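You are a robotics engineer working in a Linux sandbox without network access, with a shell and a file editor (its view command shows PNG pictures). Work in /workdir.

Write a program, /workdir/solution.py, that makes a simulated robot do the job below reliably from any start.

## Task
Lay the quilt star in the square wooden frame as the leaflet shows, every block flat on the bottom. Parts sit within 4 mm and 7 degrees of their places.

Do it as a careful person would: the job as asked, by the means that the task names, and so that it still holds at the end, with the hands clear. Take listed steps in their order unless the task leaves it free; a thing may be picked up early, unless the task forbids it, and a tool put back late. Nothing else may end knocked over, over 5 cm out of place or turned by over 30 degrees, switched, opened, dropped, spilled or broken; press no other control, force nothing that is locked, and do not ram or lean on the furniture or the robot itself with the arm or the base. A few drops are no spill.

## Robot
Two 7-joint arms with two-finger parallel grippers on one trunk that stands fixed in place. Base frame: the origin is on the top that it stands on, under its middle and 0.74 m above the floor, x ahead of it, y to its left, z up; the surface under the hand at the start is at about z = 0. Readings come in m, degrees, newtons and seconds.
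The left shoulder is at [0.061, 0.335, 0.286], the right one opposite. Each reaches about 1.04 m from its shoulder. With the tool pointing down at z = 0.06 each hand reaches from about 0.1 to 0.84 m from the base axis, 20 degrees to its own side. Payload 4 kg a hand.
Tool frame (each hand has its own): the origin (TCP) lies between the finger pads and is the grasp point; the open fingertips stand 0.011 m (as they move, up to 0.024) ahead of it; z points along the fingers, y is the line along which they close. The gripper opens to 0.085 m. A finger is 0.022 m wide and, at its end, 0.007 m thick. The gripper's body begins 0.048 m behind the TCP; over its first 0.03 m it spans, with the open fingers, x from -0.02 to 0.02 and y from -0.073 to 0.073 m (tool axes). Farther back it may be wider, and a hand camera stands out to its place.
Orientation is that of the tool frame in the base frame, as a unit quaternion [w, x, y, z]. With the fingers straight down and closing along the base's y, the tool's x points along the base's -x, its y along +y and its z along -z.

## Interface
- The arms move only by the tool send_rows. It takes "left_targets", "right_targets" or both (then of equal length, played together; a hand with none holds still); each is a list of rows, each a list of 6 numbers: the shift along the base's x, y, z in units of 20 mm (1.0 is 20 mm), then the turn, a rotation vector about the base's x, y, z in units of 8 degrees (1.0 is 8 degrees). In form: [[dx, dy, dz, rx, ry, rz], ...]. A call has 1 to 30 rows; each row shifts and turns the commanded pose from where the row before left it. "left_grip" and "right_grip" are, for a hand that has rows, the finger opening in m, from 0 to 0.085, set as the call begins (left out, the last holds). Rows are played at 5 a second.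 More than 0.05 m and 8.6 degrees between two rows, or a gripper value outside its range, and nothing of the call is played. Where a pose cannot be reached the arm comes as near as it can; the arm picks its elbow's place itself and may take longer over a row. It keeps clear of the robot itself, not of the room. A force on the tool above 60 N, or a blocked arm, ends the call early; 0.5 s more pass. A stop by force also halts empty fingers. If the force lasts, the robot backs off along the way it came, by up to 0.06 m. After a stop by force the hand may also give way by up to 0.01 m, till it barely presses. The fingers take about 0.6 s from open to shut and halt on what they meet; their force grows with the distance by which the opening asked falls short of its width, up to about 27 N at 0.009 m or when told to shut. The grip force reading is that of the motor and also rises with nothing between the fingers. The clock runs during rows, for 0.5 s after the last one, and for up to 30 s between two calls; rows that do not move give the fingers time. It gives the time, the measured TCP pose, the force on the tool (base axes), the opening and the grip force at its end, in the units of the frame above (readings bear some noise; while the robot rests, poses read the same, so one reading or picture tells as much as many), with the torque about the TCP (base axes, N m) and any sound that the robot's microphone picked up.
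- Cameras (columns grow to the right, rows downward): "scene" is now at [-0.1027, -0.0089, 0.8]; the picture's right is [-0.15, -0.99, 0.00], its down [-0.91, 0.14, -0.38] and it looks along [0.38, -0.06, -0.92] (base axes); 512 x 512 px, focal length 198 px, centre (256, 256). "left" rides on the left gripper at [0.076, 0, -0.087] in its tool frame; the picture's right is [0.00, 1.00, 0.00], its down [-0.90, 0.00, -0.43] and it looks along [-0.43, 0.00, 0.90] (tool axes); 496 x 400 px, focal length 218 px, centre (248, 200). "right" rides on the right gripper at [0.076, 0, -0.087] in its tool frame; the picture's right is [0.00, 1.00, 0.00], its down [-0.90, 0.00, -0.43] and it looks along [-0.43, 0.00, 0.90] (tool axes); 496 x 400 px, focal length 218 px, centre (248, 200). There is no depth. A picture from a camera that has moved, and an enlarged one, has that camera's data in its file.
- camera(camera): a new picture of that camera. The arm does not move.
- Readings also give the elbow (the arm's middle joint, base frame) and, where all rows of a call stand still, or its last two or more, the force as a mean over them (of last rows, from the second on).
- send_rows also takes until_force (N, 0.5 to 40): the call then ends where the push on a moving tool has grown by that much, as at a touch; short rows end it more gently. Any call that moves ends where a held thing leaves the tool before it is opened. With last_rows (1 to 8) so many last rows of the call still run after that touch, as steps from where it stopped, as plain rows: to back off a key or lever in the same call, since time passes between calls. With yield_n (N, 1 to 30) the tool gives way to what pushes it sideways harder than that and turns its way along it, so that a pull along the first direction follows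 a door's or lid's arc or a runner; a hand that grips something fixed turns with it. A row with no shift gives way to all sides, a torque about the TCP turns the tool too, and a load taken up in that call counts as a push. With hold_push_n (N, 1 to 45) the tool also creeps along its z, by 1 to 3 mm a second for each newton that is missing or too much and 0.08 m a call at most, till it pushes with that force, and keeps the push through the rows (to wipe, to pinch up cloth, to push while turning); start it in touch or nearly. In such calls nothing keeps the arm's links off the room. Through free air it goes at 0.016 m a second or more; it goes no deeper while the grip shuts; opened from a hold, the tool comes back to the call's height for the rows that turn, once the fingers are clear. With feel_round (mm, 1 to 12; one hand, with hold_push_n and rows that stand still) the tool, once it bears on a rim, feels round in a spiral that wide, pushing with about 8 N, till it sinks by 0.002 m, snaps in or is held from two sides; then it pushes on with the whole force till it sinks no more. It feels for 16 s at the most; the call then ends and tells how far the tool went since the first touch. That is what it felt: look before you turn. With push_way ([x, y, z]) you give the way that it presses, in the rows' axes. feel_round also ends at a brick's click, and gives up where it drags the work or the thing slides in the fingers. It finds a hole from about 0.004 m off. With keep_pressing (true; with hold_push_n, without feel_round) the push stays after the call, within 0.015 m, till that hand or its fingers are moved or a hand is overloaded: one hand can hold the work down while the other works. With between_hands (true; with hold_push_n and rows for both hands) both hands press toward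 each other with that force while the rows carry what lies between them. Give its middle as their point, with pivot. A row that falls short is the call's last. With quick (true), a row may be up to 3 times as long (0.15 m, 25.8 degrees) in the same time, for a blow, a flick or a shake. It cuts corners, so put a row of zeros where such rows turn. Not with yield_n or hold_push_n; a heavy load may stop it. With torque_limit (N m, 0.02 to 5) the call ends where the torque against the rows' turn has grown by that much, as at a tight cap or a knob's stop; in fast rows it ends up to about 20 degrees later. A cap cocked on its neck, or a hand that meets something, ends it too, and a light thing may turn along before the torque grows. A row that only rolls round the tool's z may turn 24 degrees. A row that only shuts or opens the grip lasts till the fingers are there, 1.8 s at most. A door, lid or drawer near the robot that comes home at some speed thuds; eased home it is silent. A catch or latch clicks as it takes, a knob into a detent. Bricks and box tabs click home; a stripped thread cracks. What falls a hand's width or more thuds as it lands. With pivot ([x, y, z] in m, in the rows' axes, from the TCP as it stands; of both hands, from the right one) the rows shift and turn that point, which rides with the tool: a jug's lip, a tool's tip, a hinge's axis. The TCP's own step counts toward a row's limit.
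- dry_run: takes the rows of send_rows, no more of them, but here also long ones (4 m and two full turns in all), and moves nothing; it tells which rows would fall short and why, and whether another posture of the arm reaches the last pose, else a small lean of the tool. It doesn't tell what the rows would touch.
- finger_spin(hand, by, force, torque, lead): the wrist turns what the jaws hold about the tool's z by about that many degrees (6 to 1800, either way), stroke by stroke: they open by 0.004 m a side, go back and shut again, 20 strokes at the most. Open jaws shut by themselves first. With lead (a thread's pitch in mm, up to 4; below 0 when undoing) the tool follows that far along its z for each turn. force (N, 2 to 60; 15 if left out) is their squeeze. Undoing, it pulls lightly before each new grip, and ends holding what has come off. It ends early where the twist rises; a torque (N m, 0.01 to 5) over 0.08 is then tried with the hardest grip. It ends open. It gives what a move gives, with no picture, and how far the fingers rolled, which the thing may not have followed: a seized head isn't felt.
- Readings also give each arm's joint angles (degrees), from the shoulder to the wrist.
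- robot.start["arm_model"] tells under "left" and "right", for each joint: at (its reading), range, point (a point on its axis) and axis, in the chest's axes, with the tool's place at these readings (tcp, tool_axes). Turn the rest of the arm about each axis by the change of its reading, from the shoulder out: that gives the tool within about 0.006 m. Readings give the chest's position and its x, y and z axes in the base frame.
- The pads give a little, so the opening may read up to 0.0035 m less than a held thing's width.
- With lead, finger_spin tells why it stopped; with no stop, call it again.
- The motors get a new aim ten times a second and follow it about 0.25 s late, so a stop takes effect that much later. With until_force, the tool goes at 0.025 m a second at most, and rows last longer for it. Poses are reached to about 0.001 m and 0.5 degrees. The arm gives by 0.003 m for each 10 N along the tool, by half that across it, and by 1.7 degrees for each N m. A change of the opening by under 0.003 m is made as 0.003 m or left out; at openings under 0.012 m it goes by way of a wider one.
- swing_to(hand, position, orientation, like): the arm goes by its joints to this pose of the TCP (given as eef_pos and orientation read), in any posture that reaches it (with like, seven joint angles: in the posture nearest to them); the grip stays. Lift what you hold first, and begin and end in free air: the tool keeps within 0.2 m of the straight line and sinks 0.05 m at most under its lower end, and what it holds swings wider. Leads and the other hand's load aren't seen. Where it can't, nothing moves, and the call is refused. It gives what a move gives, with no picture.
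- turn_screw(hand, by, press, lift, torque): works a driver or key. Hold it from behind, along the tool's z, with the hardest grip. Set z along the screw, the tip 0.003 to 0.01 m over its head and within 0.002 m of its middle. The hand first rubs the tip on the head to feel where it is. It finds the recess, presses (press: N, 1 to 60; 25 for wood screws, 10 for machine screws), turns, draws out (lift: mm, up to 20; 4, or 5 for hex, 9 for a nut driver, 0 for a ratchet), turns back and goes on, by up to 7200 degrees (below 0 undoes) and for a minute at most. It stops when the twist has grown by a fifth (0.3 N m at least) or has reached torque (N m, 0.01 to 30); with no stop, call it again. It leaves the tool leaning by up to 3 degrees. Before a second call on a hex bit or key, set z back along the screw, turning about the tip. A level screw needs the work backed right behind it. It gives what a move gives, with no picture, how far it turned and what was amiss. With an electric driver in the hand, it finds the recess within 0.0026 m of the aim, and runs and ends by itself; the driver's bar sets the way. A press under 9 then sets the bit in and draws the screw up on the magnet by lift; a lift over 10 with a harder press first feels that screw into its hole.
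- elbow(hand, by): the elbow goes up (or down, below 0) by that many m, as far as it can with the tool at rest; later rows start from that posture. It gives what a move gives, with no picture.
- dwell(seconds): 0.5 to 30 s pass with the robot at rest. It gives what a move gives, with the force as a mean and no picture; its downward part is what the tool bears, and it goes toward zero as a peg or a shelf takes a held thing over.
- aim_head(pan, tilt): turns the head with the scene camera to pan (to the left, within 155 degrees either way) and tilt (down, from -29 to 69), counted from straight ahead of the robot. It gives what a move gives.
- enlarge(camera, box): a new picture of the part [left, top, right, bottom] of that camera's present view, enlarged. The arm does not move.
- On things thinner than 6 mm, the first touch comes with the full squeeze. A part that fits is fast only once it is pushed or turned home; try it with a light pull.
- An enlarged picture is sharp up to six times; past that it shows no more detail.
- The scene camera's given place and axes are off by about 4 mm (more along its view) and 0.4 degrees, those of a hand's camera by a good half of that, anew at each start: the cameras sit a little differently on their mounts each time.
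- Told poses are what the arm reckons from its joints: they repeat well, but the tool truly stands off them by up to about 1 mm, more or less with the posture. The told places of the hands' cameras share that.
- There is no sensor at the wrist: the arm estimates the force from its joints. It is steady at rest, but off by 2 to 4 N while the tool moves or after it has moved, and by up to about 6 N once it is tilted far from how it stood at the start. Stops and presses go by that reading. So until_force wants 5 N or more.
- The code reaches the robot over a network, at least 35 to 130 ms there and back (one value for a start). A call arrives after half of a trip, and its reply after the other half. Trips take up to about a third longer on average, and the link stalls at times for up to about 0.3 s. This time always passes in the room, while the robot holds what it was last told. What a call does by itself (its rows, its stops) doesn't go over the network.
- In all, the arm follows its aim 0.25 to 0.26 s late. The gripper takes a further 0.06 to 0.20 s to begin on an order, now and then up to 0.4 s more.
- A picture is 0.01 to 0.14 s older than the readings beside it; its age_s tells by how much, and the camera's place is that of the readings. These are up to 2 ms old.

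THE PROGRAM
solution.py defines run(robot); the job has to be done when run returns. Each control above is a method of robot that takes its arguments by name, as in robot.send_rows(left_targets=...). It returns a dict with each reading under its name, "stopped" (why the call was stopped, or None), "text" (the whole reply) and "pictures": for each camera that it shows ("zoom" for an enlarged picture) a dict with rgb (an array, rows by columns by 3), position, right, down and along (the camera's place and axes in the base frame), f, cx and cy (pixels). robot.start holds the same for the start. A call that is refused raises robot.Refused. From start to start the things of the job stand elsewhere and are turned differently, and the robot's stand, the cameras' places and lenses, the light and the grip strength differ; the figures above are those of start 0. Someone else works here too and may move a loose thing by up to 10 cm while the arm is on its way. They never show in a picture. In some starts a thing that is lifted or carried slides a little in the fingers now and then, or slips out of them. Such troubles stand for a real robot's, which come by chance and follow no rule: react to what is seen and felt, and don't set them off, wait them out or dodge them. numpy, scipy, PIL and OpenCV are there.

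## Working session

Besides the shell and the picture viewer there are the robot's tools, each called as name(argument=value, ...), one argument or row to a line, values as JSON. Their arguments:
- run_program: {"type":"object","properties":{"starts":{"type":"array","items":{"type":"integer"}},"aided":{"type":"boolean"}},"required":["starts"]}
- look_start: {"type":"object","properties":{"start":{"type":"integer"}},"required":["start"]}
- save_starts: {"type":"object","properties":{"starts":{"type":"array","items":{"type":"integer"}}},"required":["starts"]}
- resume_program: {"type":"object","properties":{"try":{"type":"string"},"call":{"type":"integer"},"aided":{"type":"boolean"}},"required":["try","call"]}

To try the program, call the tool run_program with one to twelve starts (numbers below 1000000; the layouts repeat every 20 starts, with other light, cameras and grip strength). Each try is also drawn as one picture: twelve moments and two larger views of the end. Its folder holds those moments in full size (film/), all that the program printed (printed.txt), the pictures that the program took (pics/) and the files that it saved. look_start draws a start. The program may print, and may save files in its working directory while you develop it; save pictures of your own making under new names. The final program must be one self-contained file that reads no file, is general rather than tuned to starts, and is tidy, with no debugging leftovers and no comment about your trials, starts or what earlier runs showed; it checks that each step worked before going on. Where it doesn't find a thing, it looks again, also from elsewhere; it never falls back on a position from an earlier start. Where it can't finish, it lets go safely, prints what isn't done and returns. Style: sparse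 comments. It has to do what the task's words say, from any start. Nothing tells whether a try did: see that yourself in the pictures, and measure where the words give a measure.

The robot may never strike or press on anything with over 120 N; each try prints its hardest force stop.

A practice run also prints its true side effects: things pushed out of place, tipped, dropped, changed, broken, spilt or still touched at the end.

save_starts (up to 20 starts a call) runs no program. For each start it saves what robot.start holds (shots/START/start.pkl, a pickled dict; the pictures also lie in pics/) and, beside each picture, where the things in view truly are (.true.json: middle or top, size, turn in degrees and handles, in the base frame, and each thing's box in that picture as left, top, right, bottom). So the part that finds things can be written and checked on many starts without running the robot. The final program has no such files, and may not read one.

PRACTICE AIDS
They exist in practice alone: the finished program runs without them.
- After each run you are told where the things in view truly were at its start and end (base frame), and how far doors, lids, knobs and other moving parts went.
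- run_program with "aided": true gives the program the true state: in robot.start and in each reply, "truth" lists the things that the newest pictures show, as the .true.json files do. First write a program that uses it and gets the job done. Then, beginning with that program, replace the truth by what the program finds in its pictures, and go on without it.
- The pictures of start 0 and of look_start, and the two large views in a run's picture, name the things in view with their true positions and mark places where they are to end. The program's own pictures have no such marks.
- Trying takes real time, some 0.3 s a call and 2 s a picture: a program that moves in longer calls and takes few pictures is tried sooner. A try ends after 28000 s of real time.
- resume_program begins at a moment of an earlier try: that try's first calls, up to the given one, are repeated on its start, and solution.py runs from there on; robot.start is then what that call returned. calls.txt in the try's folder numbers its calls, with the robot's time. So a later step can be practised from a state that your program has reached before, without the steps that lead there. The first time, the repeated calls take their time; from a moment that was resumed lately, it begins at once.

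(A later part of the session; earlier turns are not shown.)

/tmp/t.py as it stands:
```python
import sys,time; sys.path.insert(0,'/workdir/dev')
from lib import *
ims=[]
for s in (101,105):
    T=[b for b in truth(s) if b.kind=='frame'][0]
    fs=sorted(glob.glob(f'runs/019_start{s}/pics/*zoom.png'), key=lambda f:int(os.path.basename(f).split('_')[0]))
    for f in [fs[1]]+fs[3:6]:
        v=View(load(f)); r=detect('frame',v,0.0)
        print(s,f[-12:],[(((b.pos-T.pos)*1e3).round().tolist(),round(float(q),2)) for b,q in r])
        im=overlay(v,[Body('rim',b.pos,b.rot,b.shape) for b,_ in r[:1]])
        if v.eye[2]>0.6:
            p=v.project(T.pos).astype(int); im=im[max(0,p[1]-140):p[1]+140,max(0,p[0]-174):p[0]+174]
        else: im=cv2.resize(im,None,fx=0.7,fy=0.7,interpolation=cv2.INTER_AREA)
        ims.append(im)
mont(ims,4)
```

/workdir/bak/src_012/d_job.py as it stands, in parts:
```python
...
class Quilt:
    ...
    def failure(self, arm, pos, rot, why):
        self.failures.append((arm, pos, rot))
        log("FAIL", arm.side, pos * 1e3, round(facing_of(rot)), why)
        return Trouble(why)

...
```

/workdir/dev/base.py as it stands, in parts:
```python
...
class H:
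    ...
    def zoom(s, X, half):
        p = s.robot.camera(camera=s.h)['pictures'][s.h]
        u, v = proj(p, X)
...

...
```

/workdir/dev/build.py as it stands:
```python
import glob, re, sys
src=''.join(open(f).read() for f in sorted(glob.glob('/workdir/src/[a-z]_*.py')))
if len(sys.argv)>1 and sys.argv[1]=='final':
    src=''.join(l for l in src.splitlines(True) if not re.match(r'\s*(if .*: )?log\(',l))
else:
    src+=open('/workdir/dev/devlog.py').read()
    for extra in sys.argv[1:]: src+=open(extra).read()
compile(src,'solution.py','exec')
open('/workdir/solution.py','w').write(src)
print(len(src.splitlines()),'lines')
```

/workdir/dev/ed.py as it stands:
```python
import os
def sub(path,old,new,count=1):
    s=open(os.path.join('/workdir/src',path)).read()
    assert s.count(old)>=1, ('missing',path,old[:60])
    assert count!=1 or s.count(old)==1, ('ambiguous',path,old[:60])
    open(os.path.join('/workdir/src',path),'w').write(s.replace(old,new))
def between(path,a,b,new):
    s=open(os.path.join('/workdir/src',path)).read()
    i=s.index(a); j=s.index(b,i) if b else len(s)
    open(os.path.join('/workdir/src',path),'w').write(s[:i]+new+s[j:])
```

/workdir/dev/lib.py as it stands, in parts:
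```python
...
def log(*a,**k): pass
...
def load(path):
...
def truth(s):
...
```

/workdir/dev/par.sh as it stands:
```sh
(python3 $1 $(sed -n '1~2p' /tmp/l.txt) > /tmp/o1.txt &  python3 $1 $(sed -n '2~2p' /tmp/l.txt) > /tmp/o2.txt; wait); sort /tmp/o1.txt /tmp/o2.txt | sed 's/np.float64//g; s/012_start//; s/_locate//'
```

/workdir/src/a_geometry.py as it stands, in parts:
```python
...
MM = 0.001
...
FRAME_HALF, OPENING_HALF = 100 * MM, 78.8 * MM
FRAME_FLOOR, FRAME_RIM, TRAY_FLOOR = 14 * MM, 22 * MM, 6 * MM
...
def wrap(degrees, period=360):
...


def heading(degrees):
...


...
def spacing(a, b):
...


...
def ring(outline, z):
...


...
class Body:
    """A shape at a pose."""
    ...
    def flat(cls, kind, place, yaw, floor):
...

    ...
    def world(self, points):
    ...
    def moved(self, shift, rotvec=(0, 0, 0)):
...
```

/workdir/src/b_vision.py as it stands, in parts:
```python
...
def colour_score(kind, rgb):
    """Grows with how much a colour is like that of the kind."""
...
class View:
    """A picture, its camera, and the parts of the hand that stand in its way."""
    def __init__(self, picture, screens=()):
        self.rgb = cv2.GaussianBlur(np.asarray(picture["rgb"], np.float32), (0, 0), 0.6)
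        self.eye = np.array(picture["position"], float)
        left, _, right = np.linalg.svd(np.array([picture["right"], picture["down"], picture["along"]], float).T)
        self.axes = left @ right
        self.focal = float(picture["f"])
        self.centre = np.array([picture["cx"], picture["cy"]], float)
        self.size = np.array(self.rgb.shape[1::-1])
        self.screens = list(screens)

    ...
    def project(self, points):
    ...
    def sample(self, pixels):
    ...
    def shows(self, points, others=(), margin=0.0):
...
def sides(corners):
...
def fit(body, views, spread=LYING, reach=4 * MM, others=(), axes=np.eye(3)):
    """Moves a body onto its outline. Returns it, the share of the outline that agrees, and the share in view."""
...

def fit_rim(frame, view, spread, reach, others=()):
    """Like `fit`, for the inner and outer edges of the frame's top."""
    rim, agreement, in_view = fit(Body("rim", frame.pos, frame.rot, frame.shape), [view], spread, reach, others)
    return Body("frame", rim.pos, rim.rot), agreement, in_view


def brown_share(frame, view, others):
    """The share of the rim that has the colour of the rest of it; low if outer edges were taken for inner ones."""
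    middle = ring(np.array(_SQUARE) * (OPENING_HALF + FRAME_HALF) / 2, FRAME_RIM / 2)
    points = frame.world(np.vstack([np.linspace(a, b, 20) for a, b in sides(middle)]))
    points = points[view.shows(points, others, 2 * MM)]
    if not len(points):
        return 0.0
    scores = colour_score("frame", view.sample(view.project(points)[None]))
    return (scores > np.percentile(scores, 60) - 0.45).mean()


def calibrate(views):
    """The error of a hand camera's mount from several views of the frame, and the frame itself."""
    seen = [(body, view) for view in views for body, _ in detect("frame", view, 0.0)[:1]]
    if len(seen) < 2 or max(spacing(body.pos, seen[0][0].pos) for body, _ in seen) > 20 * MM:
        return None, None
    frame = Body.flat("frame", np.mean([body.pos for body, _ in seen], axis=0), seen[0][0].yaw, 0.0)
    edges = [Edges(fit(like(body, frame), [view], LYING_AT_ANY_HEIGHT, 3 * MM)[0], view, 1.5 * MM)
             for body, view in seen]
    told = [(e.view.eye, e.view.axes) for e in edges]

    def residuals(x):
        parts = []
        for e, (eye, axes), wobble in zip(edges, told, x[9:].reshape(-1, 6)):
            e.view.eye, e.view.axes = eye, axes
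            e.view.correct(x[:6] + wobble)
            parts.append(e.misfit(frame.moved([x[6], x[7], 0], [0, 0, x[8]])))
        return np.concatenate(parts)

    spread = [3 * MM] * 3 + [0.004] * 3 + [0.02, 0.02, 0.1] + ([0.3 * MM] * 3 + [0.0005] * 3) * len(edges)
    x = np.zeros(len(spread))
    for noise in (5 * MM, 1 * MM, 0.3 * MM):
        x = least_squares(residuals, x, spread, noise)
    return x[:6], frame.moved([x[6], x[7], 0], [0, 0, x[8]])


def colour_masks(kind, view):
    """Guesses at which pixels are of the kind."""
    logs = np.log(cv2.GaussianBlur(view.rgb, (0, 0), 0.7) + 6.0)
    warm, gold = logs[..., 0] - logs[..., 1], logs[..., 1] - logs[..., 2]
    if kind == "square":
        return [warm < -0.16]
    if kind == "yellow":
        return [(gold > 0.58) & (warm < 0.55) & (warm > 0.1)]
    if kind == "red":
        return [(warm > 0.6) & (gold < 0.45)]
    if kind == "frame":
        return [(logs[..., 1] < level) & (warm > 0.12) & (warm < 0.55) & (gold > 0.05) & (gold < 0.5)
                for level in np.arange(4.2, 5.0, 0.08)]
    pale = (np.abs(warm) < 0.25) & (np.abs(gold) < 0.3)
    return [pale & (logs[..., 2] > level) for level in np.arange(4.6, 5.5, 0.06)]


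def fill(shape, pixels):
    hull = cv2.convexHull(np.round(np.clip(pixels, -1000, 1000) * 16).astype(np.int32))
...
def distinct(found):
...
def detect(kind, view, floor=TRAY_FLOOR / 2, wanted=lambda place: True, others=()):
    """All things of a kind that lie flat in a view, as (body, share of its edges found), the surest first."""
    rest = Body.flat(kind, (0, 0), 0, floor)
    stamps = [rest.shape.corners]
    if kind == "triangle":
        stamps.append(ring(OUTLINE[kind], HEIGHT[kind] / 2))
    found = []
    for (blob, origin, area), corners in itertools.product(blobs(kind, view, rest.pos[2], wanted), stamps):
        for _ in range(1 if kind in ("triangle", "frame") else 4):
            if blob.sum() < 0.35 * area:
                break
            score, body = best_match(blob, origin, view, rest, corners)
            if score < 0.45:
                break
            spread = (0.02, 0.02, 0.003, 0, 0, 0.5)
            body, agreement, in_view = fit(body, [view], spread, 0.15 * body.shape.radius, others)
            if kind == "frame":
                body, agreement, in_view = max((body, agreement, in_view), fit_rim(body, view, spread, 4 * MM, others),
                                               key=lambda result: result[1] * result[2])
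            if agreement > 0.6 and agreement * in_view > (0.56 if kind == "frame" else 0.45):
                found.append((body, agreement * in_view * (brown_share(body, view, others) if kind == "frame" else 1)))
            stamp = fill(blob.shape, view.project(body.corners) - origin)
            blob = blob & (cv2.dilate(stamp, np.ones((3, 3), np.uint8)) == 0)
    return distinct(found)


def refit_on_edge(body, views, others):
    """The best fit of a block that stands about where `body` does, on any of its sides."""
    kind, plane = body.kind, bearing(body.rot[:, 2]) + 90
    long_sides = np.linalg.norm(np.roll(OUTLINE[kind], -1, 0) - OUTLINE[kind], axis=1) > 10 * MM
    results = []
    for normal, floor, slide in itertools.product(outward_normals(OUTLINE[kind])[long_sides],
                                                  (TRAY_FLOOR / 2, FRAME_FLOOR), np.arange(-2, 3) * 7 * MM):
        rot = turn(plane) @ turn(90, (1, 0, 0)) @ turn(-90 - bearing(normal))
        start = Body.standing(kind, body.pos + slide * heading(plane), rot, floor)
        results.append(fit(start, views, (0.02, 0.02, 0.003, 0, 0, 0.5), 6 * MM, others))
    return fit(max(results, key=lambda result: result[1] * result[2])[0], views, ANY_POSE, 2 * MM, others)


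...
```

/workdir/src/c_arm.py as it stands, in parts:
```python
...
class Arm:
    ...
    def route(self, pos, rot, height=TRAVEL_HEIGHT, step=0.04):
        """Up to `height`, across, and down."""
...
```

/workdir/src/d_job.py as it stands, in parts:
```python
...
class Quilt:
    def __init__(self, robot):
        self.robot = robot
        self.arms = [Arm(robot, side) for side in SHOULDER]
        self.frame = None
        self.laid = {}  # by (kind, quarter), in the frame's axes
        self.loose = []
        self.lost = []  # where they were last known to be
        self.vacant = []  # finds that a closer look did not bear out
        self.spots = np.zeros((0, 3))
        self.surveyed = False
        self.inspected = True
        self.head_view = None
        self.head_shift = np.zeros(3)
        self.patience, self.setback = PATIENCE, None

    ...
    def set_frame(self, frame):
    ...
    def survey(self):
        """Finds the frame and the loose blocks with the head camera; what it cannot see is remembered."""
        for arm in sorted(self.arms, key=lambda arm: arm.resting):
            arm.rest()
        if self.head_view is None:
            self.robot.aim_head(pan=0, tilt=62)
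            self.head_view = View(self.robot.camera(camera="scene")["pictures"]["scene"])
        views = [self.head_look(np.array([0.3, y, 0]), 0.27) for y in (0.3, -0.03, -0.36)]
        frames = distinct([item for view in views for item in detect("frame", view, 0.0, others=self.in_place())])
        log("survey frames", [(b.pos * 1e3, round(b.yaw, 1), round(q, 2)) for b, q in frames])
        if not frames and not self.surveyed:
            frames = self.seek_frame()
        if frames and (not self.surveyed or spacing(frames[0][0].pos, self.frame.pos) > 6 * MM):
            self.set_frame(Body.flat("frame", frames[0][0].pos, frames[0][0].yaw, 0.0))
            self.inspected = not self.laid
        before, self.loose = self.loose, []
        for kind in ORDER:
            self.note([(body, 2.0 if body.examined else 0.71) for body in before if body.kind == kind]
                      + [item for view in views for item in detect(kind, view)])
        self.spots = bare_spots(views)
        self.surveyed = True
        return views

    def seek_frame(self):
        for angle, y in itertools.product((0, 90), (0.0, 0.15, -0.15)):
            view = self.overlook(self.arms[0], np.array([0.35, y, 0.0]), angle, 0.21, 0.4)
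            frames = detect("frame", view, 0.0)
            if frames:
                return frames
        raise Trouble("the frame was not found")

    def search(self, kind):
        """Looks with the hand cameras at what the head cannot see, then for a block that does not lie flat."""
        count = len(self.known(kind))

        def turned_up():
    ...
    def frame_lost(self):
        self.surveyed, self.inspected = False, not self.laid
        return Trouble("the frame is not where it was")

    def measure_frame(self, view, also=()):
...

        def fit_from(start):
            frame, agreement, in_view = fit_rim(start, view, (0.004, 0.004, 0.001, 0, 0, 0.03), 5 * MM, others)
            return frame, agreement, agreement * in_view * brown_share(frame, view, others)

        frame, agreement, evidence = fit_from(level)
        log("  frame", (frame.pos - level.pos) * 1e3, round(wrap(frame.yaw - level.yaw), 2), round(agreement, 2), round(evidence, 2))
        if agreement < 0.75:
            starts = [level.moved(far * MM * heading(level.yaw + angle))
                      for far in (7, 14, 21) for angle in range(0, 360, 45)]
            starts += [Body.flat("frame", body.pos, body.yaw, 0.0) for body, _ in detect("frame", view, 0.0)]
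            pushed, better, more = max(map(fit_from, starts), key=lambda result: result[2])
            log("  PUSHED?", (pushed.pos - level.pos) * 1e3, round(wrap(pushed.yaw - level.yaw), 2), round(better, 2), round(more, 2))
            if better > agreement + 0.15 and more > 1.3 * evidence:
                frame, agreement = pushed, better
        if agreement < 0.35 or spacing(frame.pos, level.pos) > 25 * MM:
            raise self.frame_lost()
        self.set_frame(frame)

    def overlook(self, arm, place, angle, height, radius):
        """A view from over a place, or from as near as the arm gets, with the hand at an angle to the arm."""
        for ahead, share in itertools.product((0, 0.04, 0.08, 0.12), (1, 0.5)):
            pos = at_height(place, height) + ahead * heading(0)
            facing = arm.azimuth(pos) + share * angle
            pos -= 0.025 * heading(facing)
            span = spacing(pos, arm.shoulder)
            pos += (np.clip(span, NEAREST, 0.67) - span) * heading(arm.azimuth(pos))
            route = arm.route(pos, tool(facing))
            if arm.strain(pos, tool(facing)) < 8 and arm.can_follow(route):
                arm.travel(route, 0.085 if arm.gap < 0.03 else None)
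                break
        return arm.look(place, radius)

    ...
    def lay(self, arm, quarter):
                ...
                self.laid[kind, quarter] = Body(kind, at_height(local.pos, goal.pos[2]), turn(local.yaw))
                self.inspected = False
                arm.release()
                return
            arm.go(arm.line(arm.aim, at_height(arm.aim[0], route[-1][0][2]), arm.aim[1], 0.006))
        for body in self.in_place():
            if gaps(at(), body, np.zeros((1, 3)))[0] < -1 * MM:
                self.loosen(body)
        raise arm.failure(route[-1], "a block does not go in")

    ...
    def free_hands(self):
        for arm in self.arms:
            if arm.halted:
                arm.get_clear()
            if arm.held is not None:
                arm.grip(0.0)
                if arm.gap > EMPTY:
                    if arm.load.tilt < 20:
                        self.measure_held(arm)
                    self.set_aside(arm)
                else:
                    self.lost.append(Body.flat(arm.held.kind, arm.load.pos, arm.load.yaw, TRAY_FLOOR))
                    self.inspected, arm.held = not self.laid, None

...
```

View /tmp/m.png

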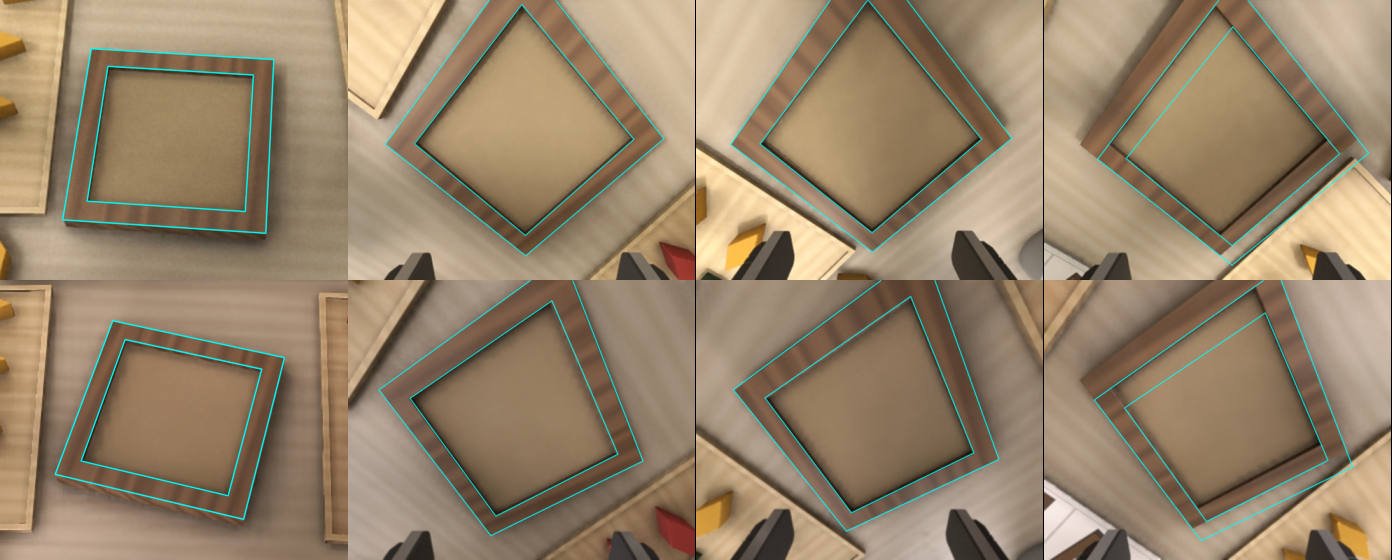

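```bash
cd /workdir && python3 - <<'E'
import sys; sys.path.insert(0,'dev')
from ed import *
between('b_vision.py','def fit_rim(','def calibrate','''def brown_share(frame, view, others):
    """The share of the rim that has the colour of the rest of it; low if outer edges were taken for inner ones."""
    middle = ring(np.array(_SQUARE) * (OPENING_HALF + FRAME_HALF) / 2, FRAME_RIM / 2)
    points = frame.world(np.vstack([np.linspace(a, b, 20) for a, b in sides(middle)]))
    points = points[view.shows(points, others, 2 * MM)]
    if not len(points):
        return 0.0
    scores = colour_score("frame", view.sample(view.project(points)[None]))
    return (scores > np.percentile(scores, 60) - 0.45).mean()


def fit_rim(frame, view, spread, reach, others):
    """Like `fit`, for the inner and outer edges of the frame's top; only brown rim counts as in view."""
    rim, agreement, in_view = fit(Body("rim", frame.pos, frame.rot, frame.shape), [view], spread, reach, others)
    frame = Body("frame", rim.pos, rim.rot)
    return frame, agreement, in_view * brown_share(frame, view, others)


def shifted(frame):
    """Starts for a fit, up to a rim's width off."""
    return [frame.moved(far * MM * heading(frame.yaw + angle)) for far in (7, 14, 21) for angle in range(0, 360, 45)]


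def evidence(result):
    _, agreement, in_view = result
    return agreement * in_view


''')
between('b_vision.py','    seen = [(body, view) for view in views for body, _ in detect("frame"','    frame = Body.flat("frame", np.mean','''    finds = [(body, sureness, view) for view in views for body, sureness in detect("frame", view, 0.0)[:1]]
    finds.sort(key=lambda find: -find[1])
    seen = [(body, view) for body, _, view in finds if spacing(body.pos, finds[0][0].pos) < 15 * MM]
    if len(seen) < 2:
        return None, None
''')
between('b_vision.py','''            if kind == "frame":
                body, agreement, in_view = max(''','            stamp = fill(blob.shape','''            if kind == "frame":
                starts = [body] + (shifted(body) if agreement > 0.45 else [])
                body, agreement, in_view = max((body, agreement, in_view * brown_share(body, view, others)),
                                               *(fit_rim(start, view, spread, 4 * MM, others) for start in starts),
                                               key=evidence)
            if agreement > 0.6 and agreement * in_view > (0.56 if kind == "frame" else 0.45):
                found.append((body, agreement * in_view))
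''')
sub('b_vision.py','max(results, key=lambda result: result[1] * result[2])[0]','max(results, key=evidence)[0]')
between('d_job.py','        def fit_from(start):','    def overlook','''        def fit_from(start):
            return fit_rim(start, view, (0.004, 0.004, 0.001, 0, 0, 0.03), 5 * MM, others)

        frame, agreement, in_view = fit_from(level)
        log("  frame", (frame.pos - level.pos) * 1e3, round(wrap(frame.yaw - level.yaw), 2), round(agreement, 2), round(agreement * in_view, 2))
        if agreement < 0.75:
            rivals = [Body.flat("frame", body.pos, body.yaw, 0.0) for body, _ in detect("frame", view, 0.0)]
            pushed, better, shown = max(map(fit_from, shifted(level) + rivals), key=evidence)
            log("  PUSHED?", (pushed.pos - level.pos) * 1e3, round(wrap(pushed.yaw - level.yaw), 2), round(better, 2), round(better * shown, 2))
            if better > agreement + 0.15 and better * shown > 1.3 * agreement * in_view:
                frame, agreement = pushed, better
        if agreement < 0.35 or spacing(frame.pos, level.pos) > 25 * MM:
            raise self.frame_lost()
        self.set_frame(frame)

''')
between('d_job.py','        if frames and (not self.surveyed or','        before, self.loose','''        if frames:
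            frame = Body.flat("frame", frames[0][0].pos, frames[0][0].yaw, 0.0)
            away = spacing(frame.pos, self.frame.pos) if self.surveyed else np.inf
            if away > 6 * MM:
                self.inspected = False
            if away > 25 * MM:
                self.set_frame(frame)
''')
sub('d_job.py','self.surveyed, self.inspected = False, not self.laid','self.surveyed = False')
sub('d_job.py','self.inspected, arm.held = not self.laid, None','self.inspected, arm.held = False, None')
sub('d_job.py','''        raise arm.failure(route[-1], "a block does not go in")''','''        self.inspected = False
        raise arm.failure(route[-1], "a block does not go in")''')
E
python3 /tmp/t.py; cat > dev/t13.py <<'E'
import sys,time; sys.path.insert(0,'/workdir/dev')
from lib import *
for d in sys.argv[1:]:
    s=int(d.split('start')[1]); T=[b for b in truth(s) if b.kind=='frame'][0]
    fs=sorted(glob.glob(d+'/pics/*zoom.png'), key=lambda f:int(os.path.basename(f).split('_')[0]))
    H=[f for f in fs if json.load(open(f.replace('.png','.json')))['position'][2]>0.6]
    out=[]; t=time.time()
    for k in range(0,min(len(H),12),3):
        r=distinct([i for f in H[k:k+3] for i in detect('frame',View(load(f)),0.0)])
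        out.append('%d,%d:%.2f'%(*((r[0][0].pos-T.pos)[:2]*1e3).round(),r[0][1]) if r else '-')
    t=(time.time()-t)/len(out)
    hand=[View(load(f)) for f in fs if f not in H][:3]
    q=[['%d:%.2f'%(spacing(b.pos,T.pos)*1e3,a) for b,a in detect('frame',v,0.0)[:1]] for v in hand]
    e,f=calibrate(hand)
    print(d[9:],'%.0fs'%t,*out,'|',*sum(q,[]),'|',None if e is None else '%.1f %.1f'%(spacing(f.pos,T.pos)*1e3,wrap(f.yaw-T.yaw,90)),flush=True)
E
ls -d runs/019_* runs/017_* runs/015_* runs/014_* runs/012_* runs/011_* > /tmp/l.txt; timeout 560 bash dev/par.sh dev/t13.py
```

```text
101 010_zoom.png [([-1.0, 1.0, 2.0], 0.86)]
101 015_zoom.png [([2.0, -1.0, 4.0], 0.94)]
101 019_zoom.png [([-1.0, -2.0, 4.0], 0.79)]
101 023_zoom.png [([-2.0, 1.0, 4.0], 0.9)]
105 010_zoom.png [([7.0, 1.0, -9.0], 0.85)]
105 015_zoom.png [([1.0, 1.0, 0.0], 0.89)]
105 019_zoom.png [([0.0, 1.0, 0.0], 0.83)]
105 022_zoom.png [([1.0, 0.0, 0.0], 0.78)]
start0 1s 5,-4:0.99 5,-4:0.94 5,-4:0.96 5,-4:0.94 | 1:0.99 1:0.96 3:0.97 | 1.8 -0.2
start0 2s 5,-4:0.97 4,-4:0.97 4,-4:0.97 4,-4:0.97 | 1:0.98 1:0.97 3:0.96 | 1.5 -0.2
start10 1s -1,-2:0.86 | 2:0.90 1:0.92 1:0.89 | 0.3 0.5
start100 2s -16,-6:0.83 -16,-6:0.87 -17,-6:0.90 -16,-6:0.88 | 1:0.85 3:0.91 3:0.92 | 0.7 -0.1
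start101 2s -1,1:0.86 -1,1:0.87 0,0:0.82 -1,1:0.81 | 2:0.94 2:0.79 2:0.90 | 0.4 0.4
start102 3s 8,5:0.84 8,5:0.86 8,5:0.87 8,5:0.85 | 5:0.96 5:0.93 4:0.91 | 0.8 -0.4
start103 2s 4,-4:0.81 3,-5:0.83 | 1:0.89 1:0.89 2:0.84 | 0.4 -0.2
start104 2s -5,0:0.82 -4,0:0.86 | 1:0.92 1:0.90 0:0.87 | 0.6 0.5
start105 1s 7,1:0.85 7,1:0.84 7,1:0.75 4,-1:0.70 | 1:0.89 1:0.83 0:0.78 | 0.9 -0.6
start106 1s 2,1:0.98 3,1:0.99 3,1:0.99 3,1:0.99 | 3:0.96 3:0.95 3:0.94 | 0.3 0.1
start107 2s 9,5:0.87 10,5:0.88 10,4:0.91 10,4:0.90 | 1:0.90 1:0.85 3:0.73 | 0.8 -0.5
start108 1s 4,2:0.84 4,1:0.87 | 0:0.91 0:0.91 0:0.80 | 0.6 -0.1
start109 2s 2,6:0.75 1,5:0.73 2,4:0.81 | 3:0.85 3:0.83 2:0.83 | 1.6 -0.5
start11 1s -3,5:0.88 -4,6:0.81 -7,5:0.82 -9,8:0.82 | 4:0.93 4:0.89 4:0.87 | 0.3 0.2
start11 2s -3,6:0.87 -6,5:0.85 -5,5:0.89 -7,5:0.81 | 4:0.93 4:0.88 4:0.86 | 0.5 0.3
start12 1s 0,2:0.75 0,2:0.74 0,3:0.74 0,2:0.74 | 1:0.92 2:0.93 2:0.94 | 0.5 -0.2
start13 3s 7,-6:0.91 8,-6:0.92 7,-6:0.90 8,-6:0.90 | 2:0.89 1:0.86 2:0.90 | 1.3 0.2
start14 1s -3,14:0.86 -4,14:0.86 -4,14:0.88 -4,14:0.84 | 2:0.96 3:0.88 3:0.85 | 0.3 -0.2
start14 1s -3,14:0.87 -4,14:0.86 -5,14:0.85 -5,14:0.85 | 2:0.97 3:0.90 2:0.85 | 0.2 -0.2
start15 2s -5,-2:0.90 -6,-2:0.89 -6,-2:0.89 -6,-2:0.89 | 4:0.93 4:0.93 4:0.92 | 0.4 0.2
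start16 1s -1,-1:0.88 3,-1:0.87 -2,-2:0.89 -2,-2:0.91 | 1:0.92 2:0.87 2:0.86 | 0.5 -0.3
start16 2s -1,-1:0.87 2,-1:0.88 2,-1:0.89 -2,-2:0.90 | 1:0.93 2:0.87 2:0.89 | 0.4 -0.2
start17 3s 10,3:0.88 11,4:0.88 11,4:0.90 11,5:0.90 | 1:0.94 2:0.80 3:0.87 | 0.9 -0.2
start18 3s 5,4:0.75 5,4:0.81 4,4:0.82 5,4:0.83 | 5:0.88 1:0.87 3:0.82 | 3.9 -0.4
start19 1s -3,1:0.79 -2,1:0.80 -2,1:0.79 -2,0:0.80 | 2:0.87 1:0.91 1:0.90 | 1.3 -0.1
start2 3s 1,4:0.94 2,4:0.97 2,4:0.97 2,4:0.97 | 2:0.95 3:0.93 2:0.89 | 0.8 0.1
start20 3s 2,-8:0.87 2,-9:0.77 4,-9:0.91 4,-9:0.92 | 2:0.85 0:0.86 1:0.88 | 0.7 -0.3
start23 2s -6,-1:0.69 -4,1:0.78 -5,1:0.77 -5,1:0.78 | 4:0.84 2:0.83 3:0.84 | 1.2 -0.2
start25 2s -2,-1:0.96 -2,-1:0.97 -2,-1:0.98 -2,-1:0.99 | 1:0.94 1:0.83 1:0.94 | 1.7 -0.5
start27 2s 5,-4:0.70 3,-4:0.78 4,-4:0.76 5,-4:0.77 | 3:0.89 1:0.86 1:0.76 | 0.8 -0.4
start3 2s -1,-4:0.95 2,-6:0.97 | 3:0.94 2:0.93 0:0.95 | 1.7 -0.5
start31 1s 5,0:0.87 5,-1:0.87 5,-1:0.86 4,-1:0.87 | 2:0.94 2:0.92 2:0.83 | 0.7 0.2
start34 2s -1,-3:0.94 -2,-2:0.92 -2,-2:0.92 -2,-2:0.91 | 3:0.94 4:0.86 4:0.93 | 0.3 0.0
start4 2s 2,1:0.91 5,1:0.90 | 2:0.94 1:0.94 3:0.92 | 1.0 0.0
start5 3s 8,1:0.92 7,1:0.87 7,1:0.88 7,1:0.88 | 0:0.96 0:0.81 0:0.90 | 0.7 -0.5
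start6 1s 4,3:0.91 6,3:0.93 6,3:0.93 7,3:0.88 | 3:0.96 1:0.94 4:0.87 | 2.1 -0.0
start7 1s -1,7:0.93 -1,7:0.94 -2,7:0.93 -2,7:0.94 | 3:0.93 3:0.86 1:0.90 | 1.5 -0.2
start7 2s -1,7:0.95 -1,7:0.92 -2,11:0.96 -2,11:0.94 | 3:0.93 4:0.87 1:0.91 | 1.6 -0.2
start8 1s -6,-2:0.87 -6,-2:0.84 -6,-2:0.89 -6,-2:0.90 | 2:0.91 1:0.91 2:0.94 | 0.7 0.0
start9 2s 3,-5:0.82 3,-5:0.78 | 0:0.80 0:0.92 0:0.91 | 0.7 -0.5
```

```bash
cd /workdir && python3 dev/build.py final && wc solution.py && grep -n "log(" solution.py | head; awk 'length>120' solution.py | head; python3 -m pyflakes solution.py 2>&1 | head; python3 -c "import ast;ast.parse(open('solution.py').read())"; grep -n "#" solution.py | head -80
```

```text
1654 lines
 1654  9291 77697 solution.py
301:    red, green, blue = np.moveaxis(np.log(rgb + 6.0), -1, 0)
579:    logs = np.log(cv2.GaussianBlur(view.rgb, (0, 0), 0.7) + 6.0)
752:        logs = cv2.GaussianBlur(np.log(view.sample(pixels) + 6), (0, 0), 0.8)
python3.13: No module named pyflakes
15:# ---------------------------------------------------------------- the parts
21:FAR_EDGE = 0.53  # the leaflet stands beyond it
201:# ---------------------------------------------------------------- the hand
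297:# ---------------------------------------------------------------- seeing
761:# ---------------------------------------------------------------- moving
768:RIGHT_LIMIT = -0.46  # a wall stands on that side
1006:# ---------------------------------------------------------------- the job
1012:PATIENCE = 100  # steps without a further block laid
1066:        self.laid = {}  # by (kind, quarter), in the frame's axes
1068:        self.lost = []  # where they were last known to be
1069:        self.vacant = []  # finds that a closer look did not bear out
1077:    # What is where
1314:    # Choosing
1375:    # Taking
1443:    # Carrying and laying
1580:    # The whole
```

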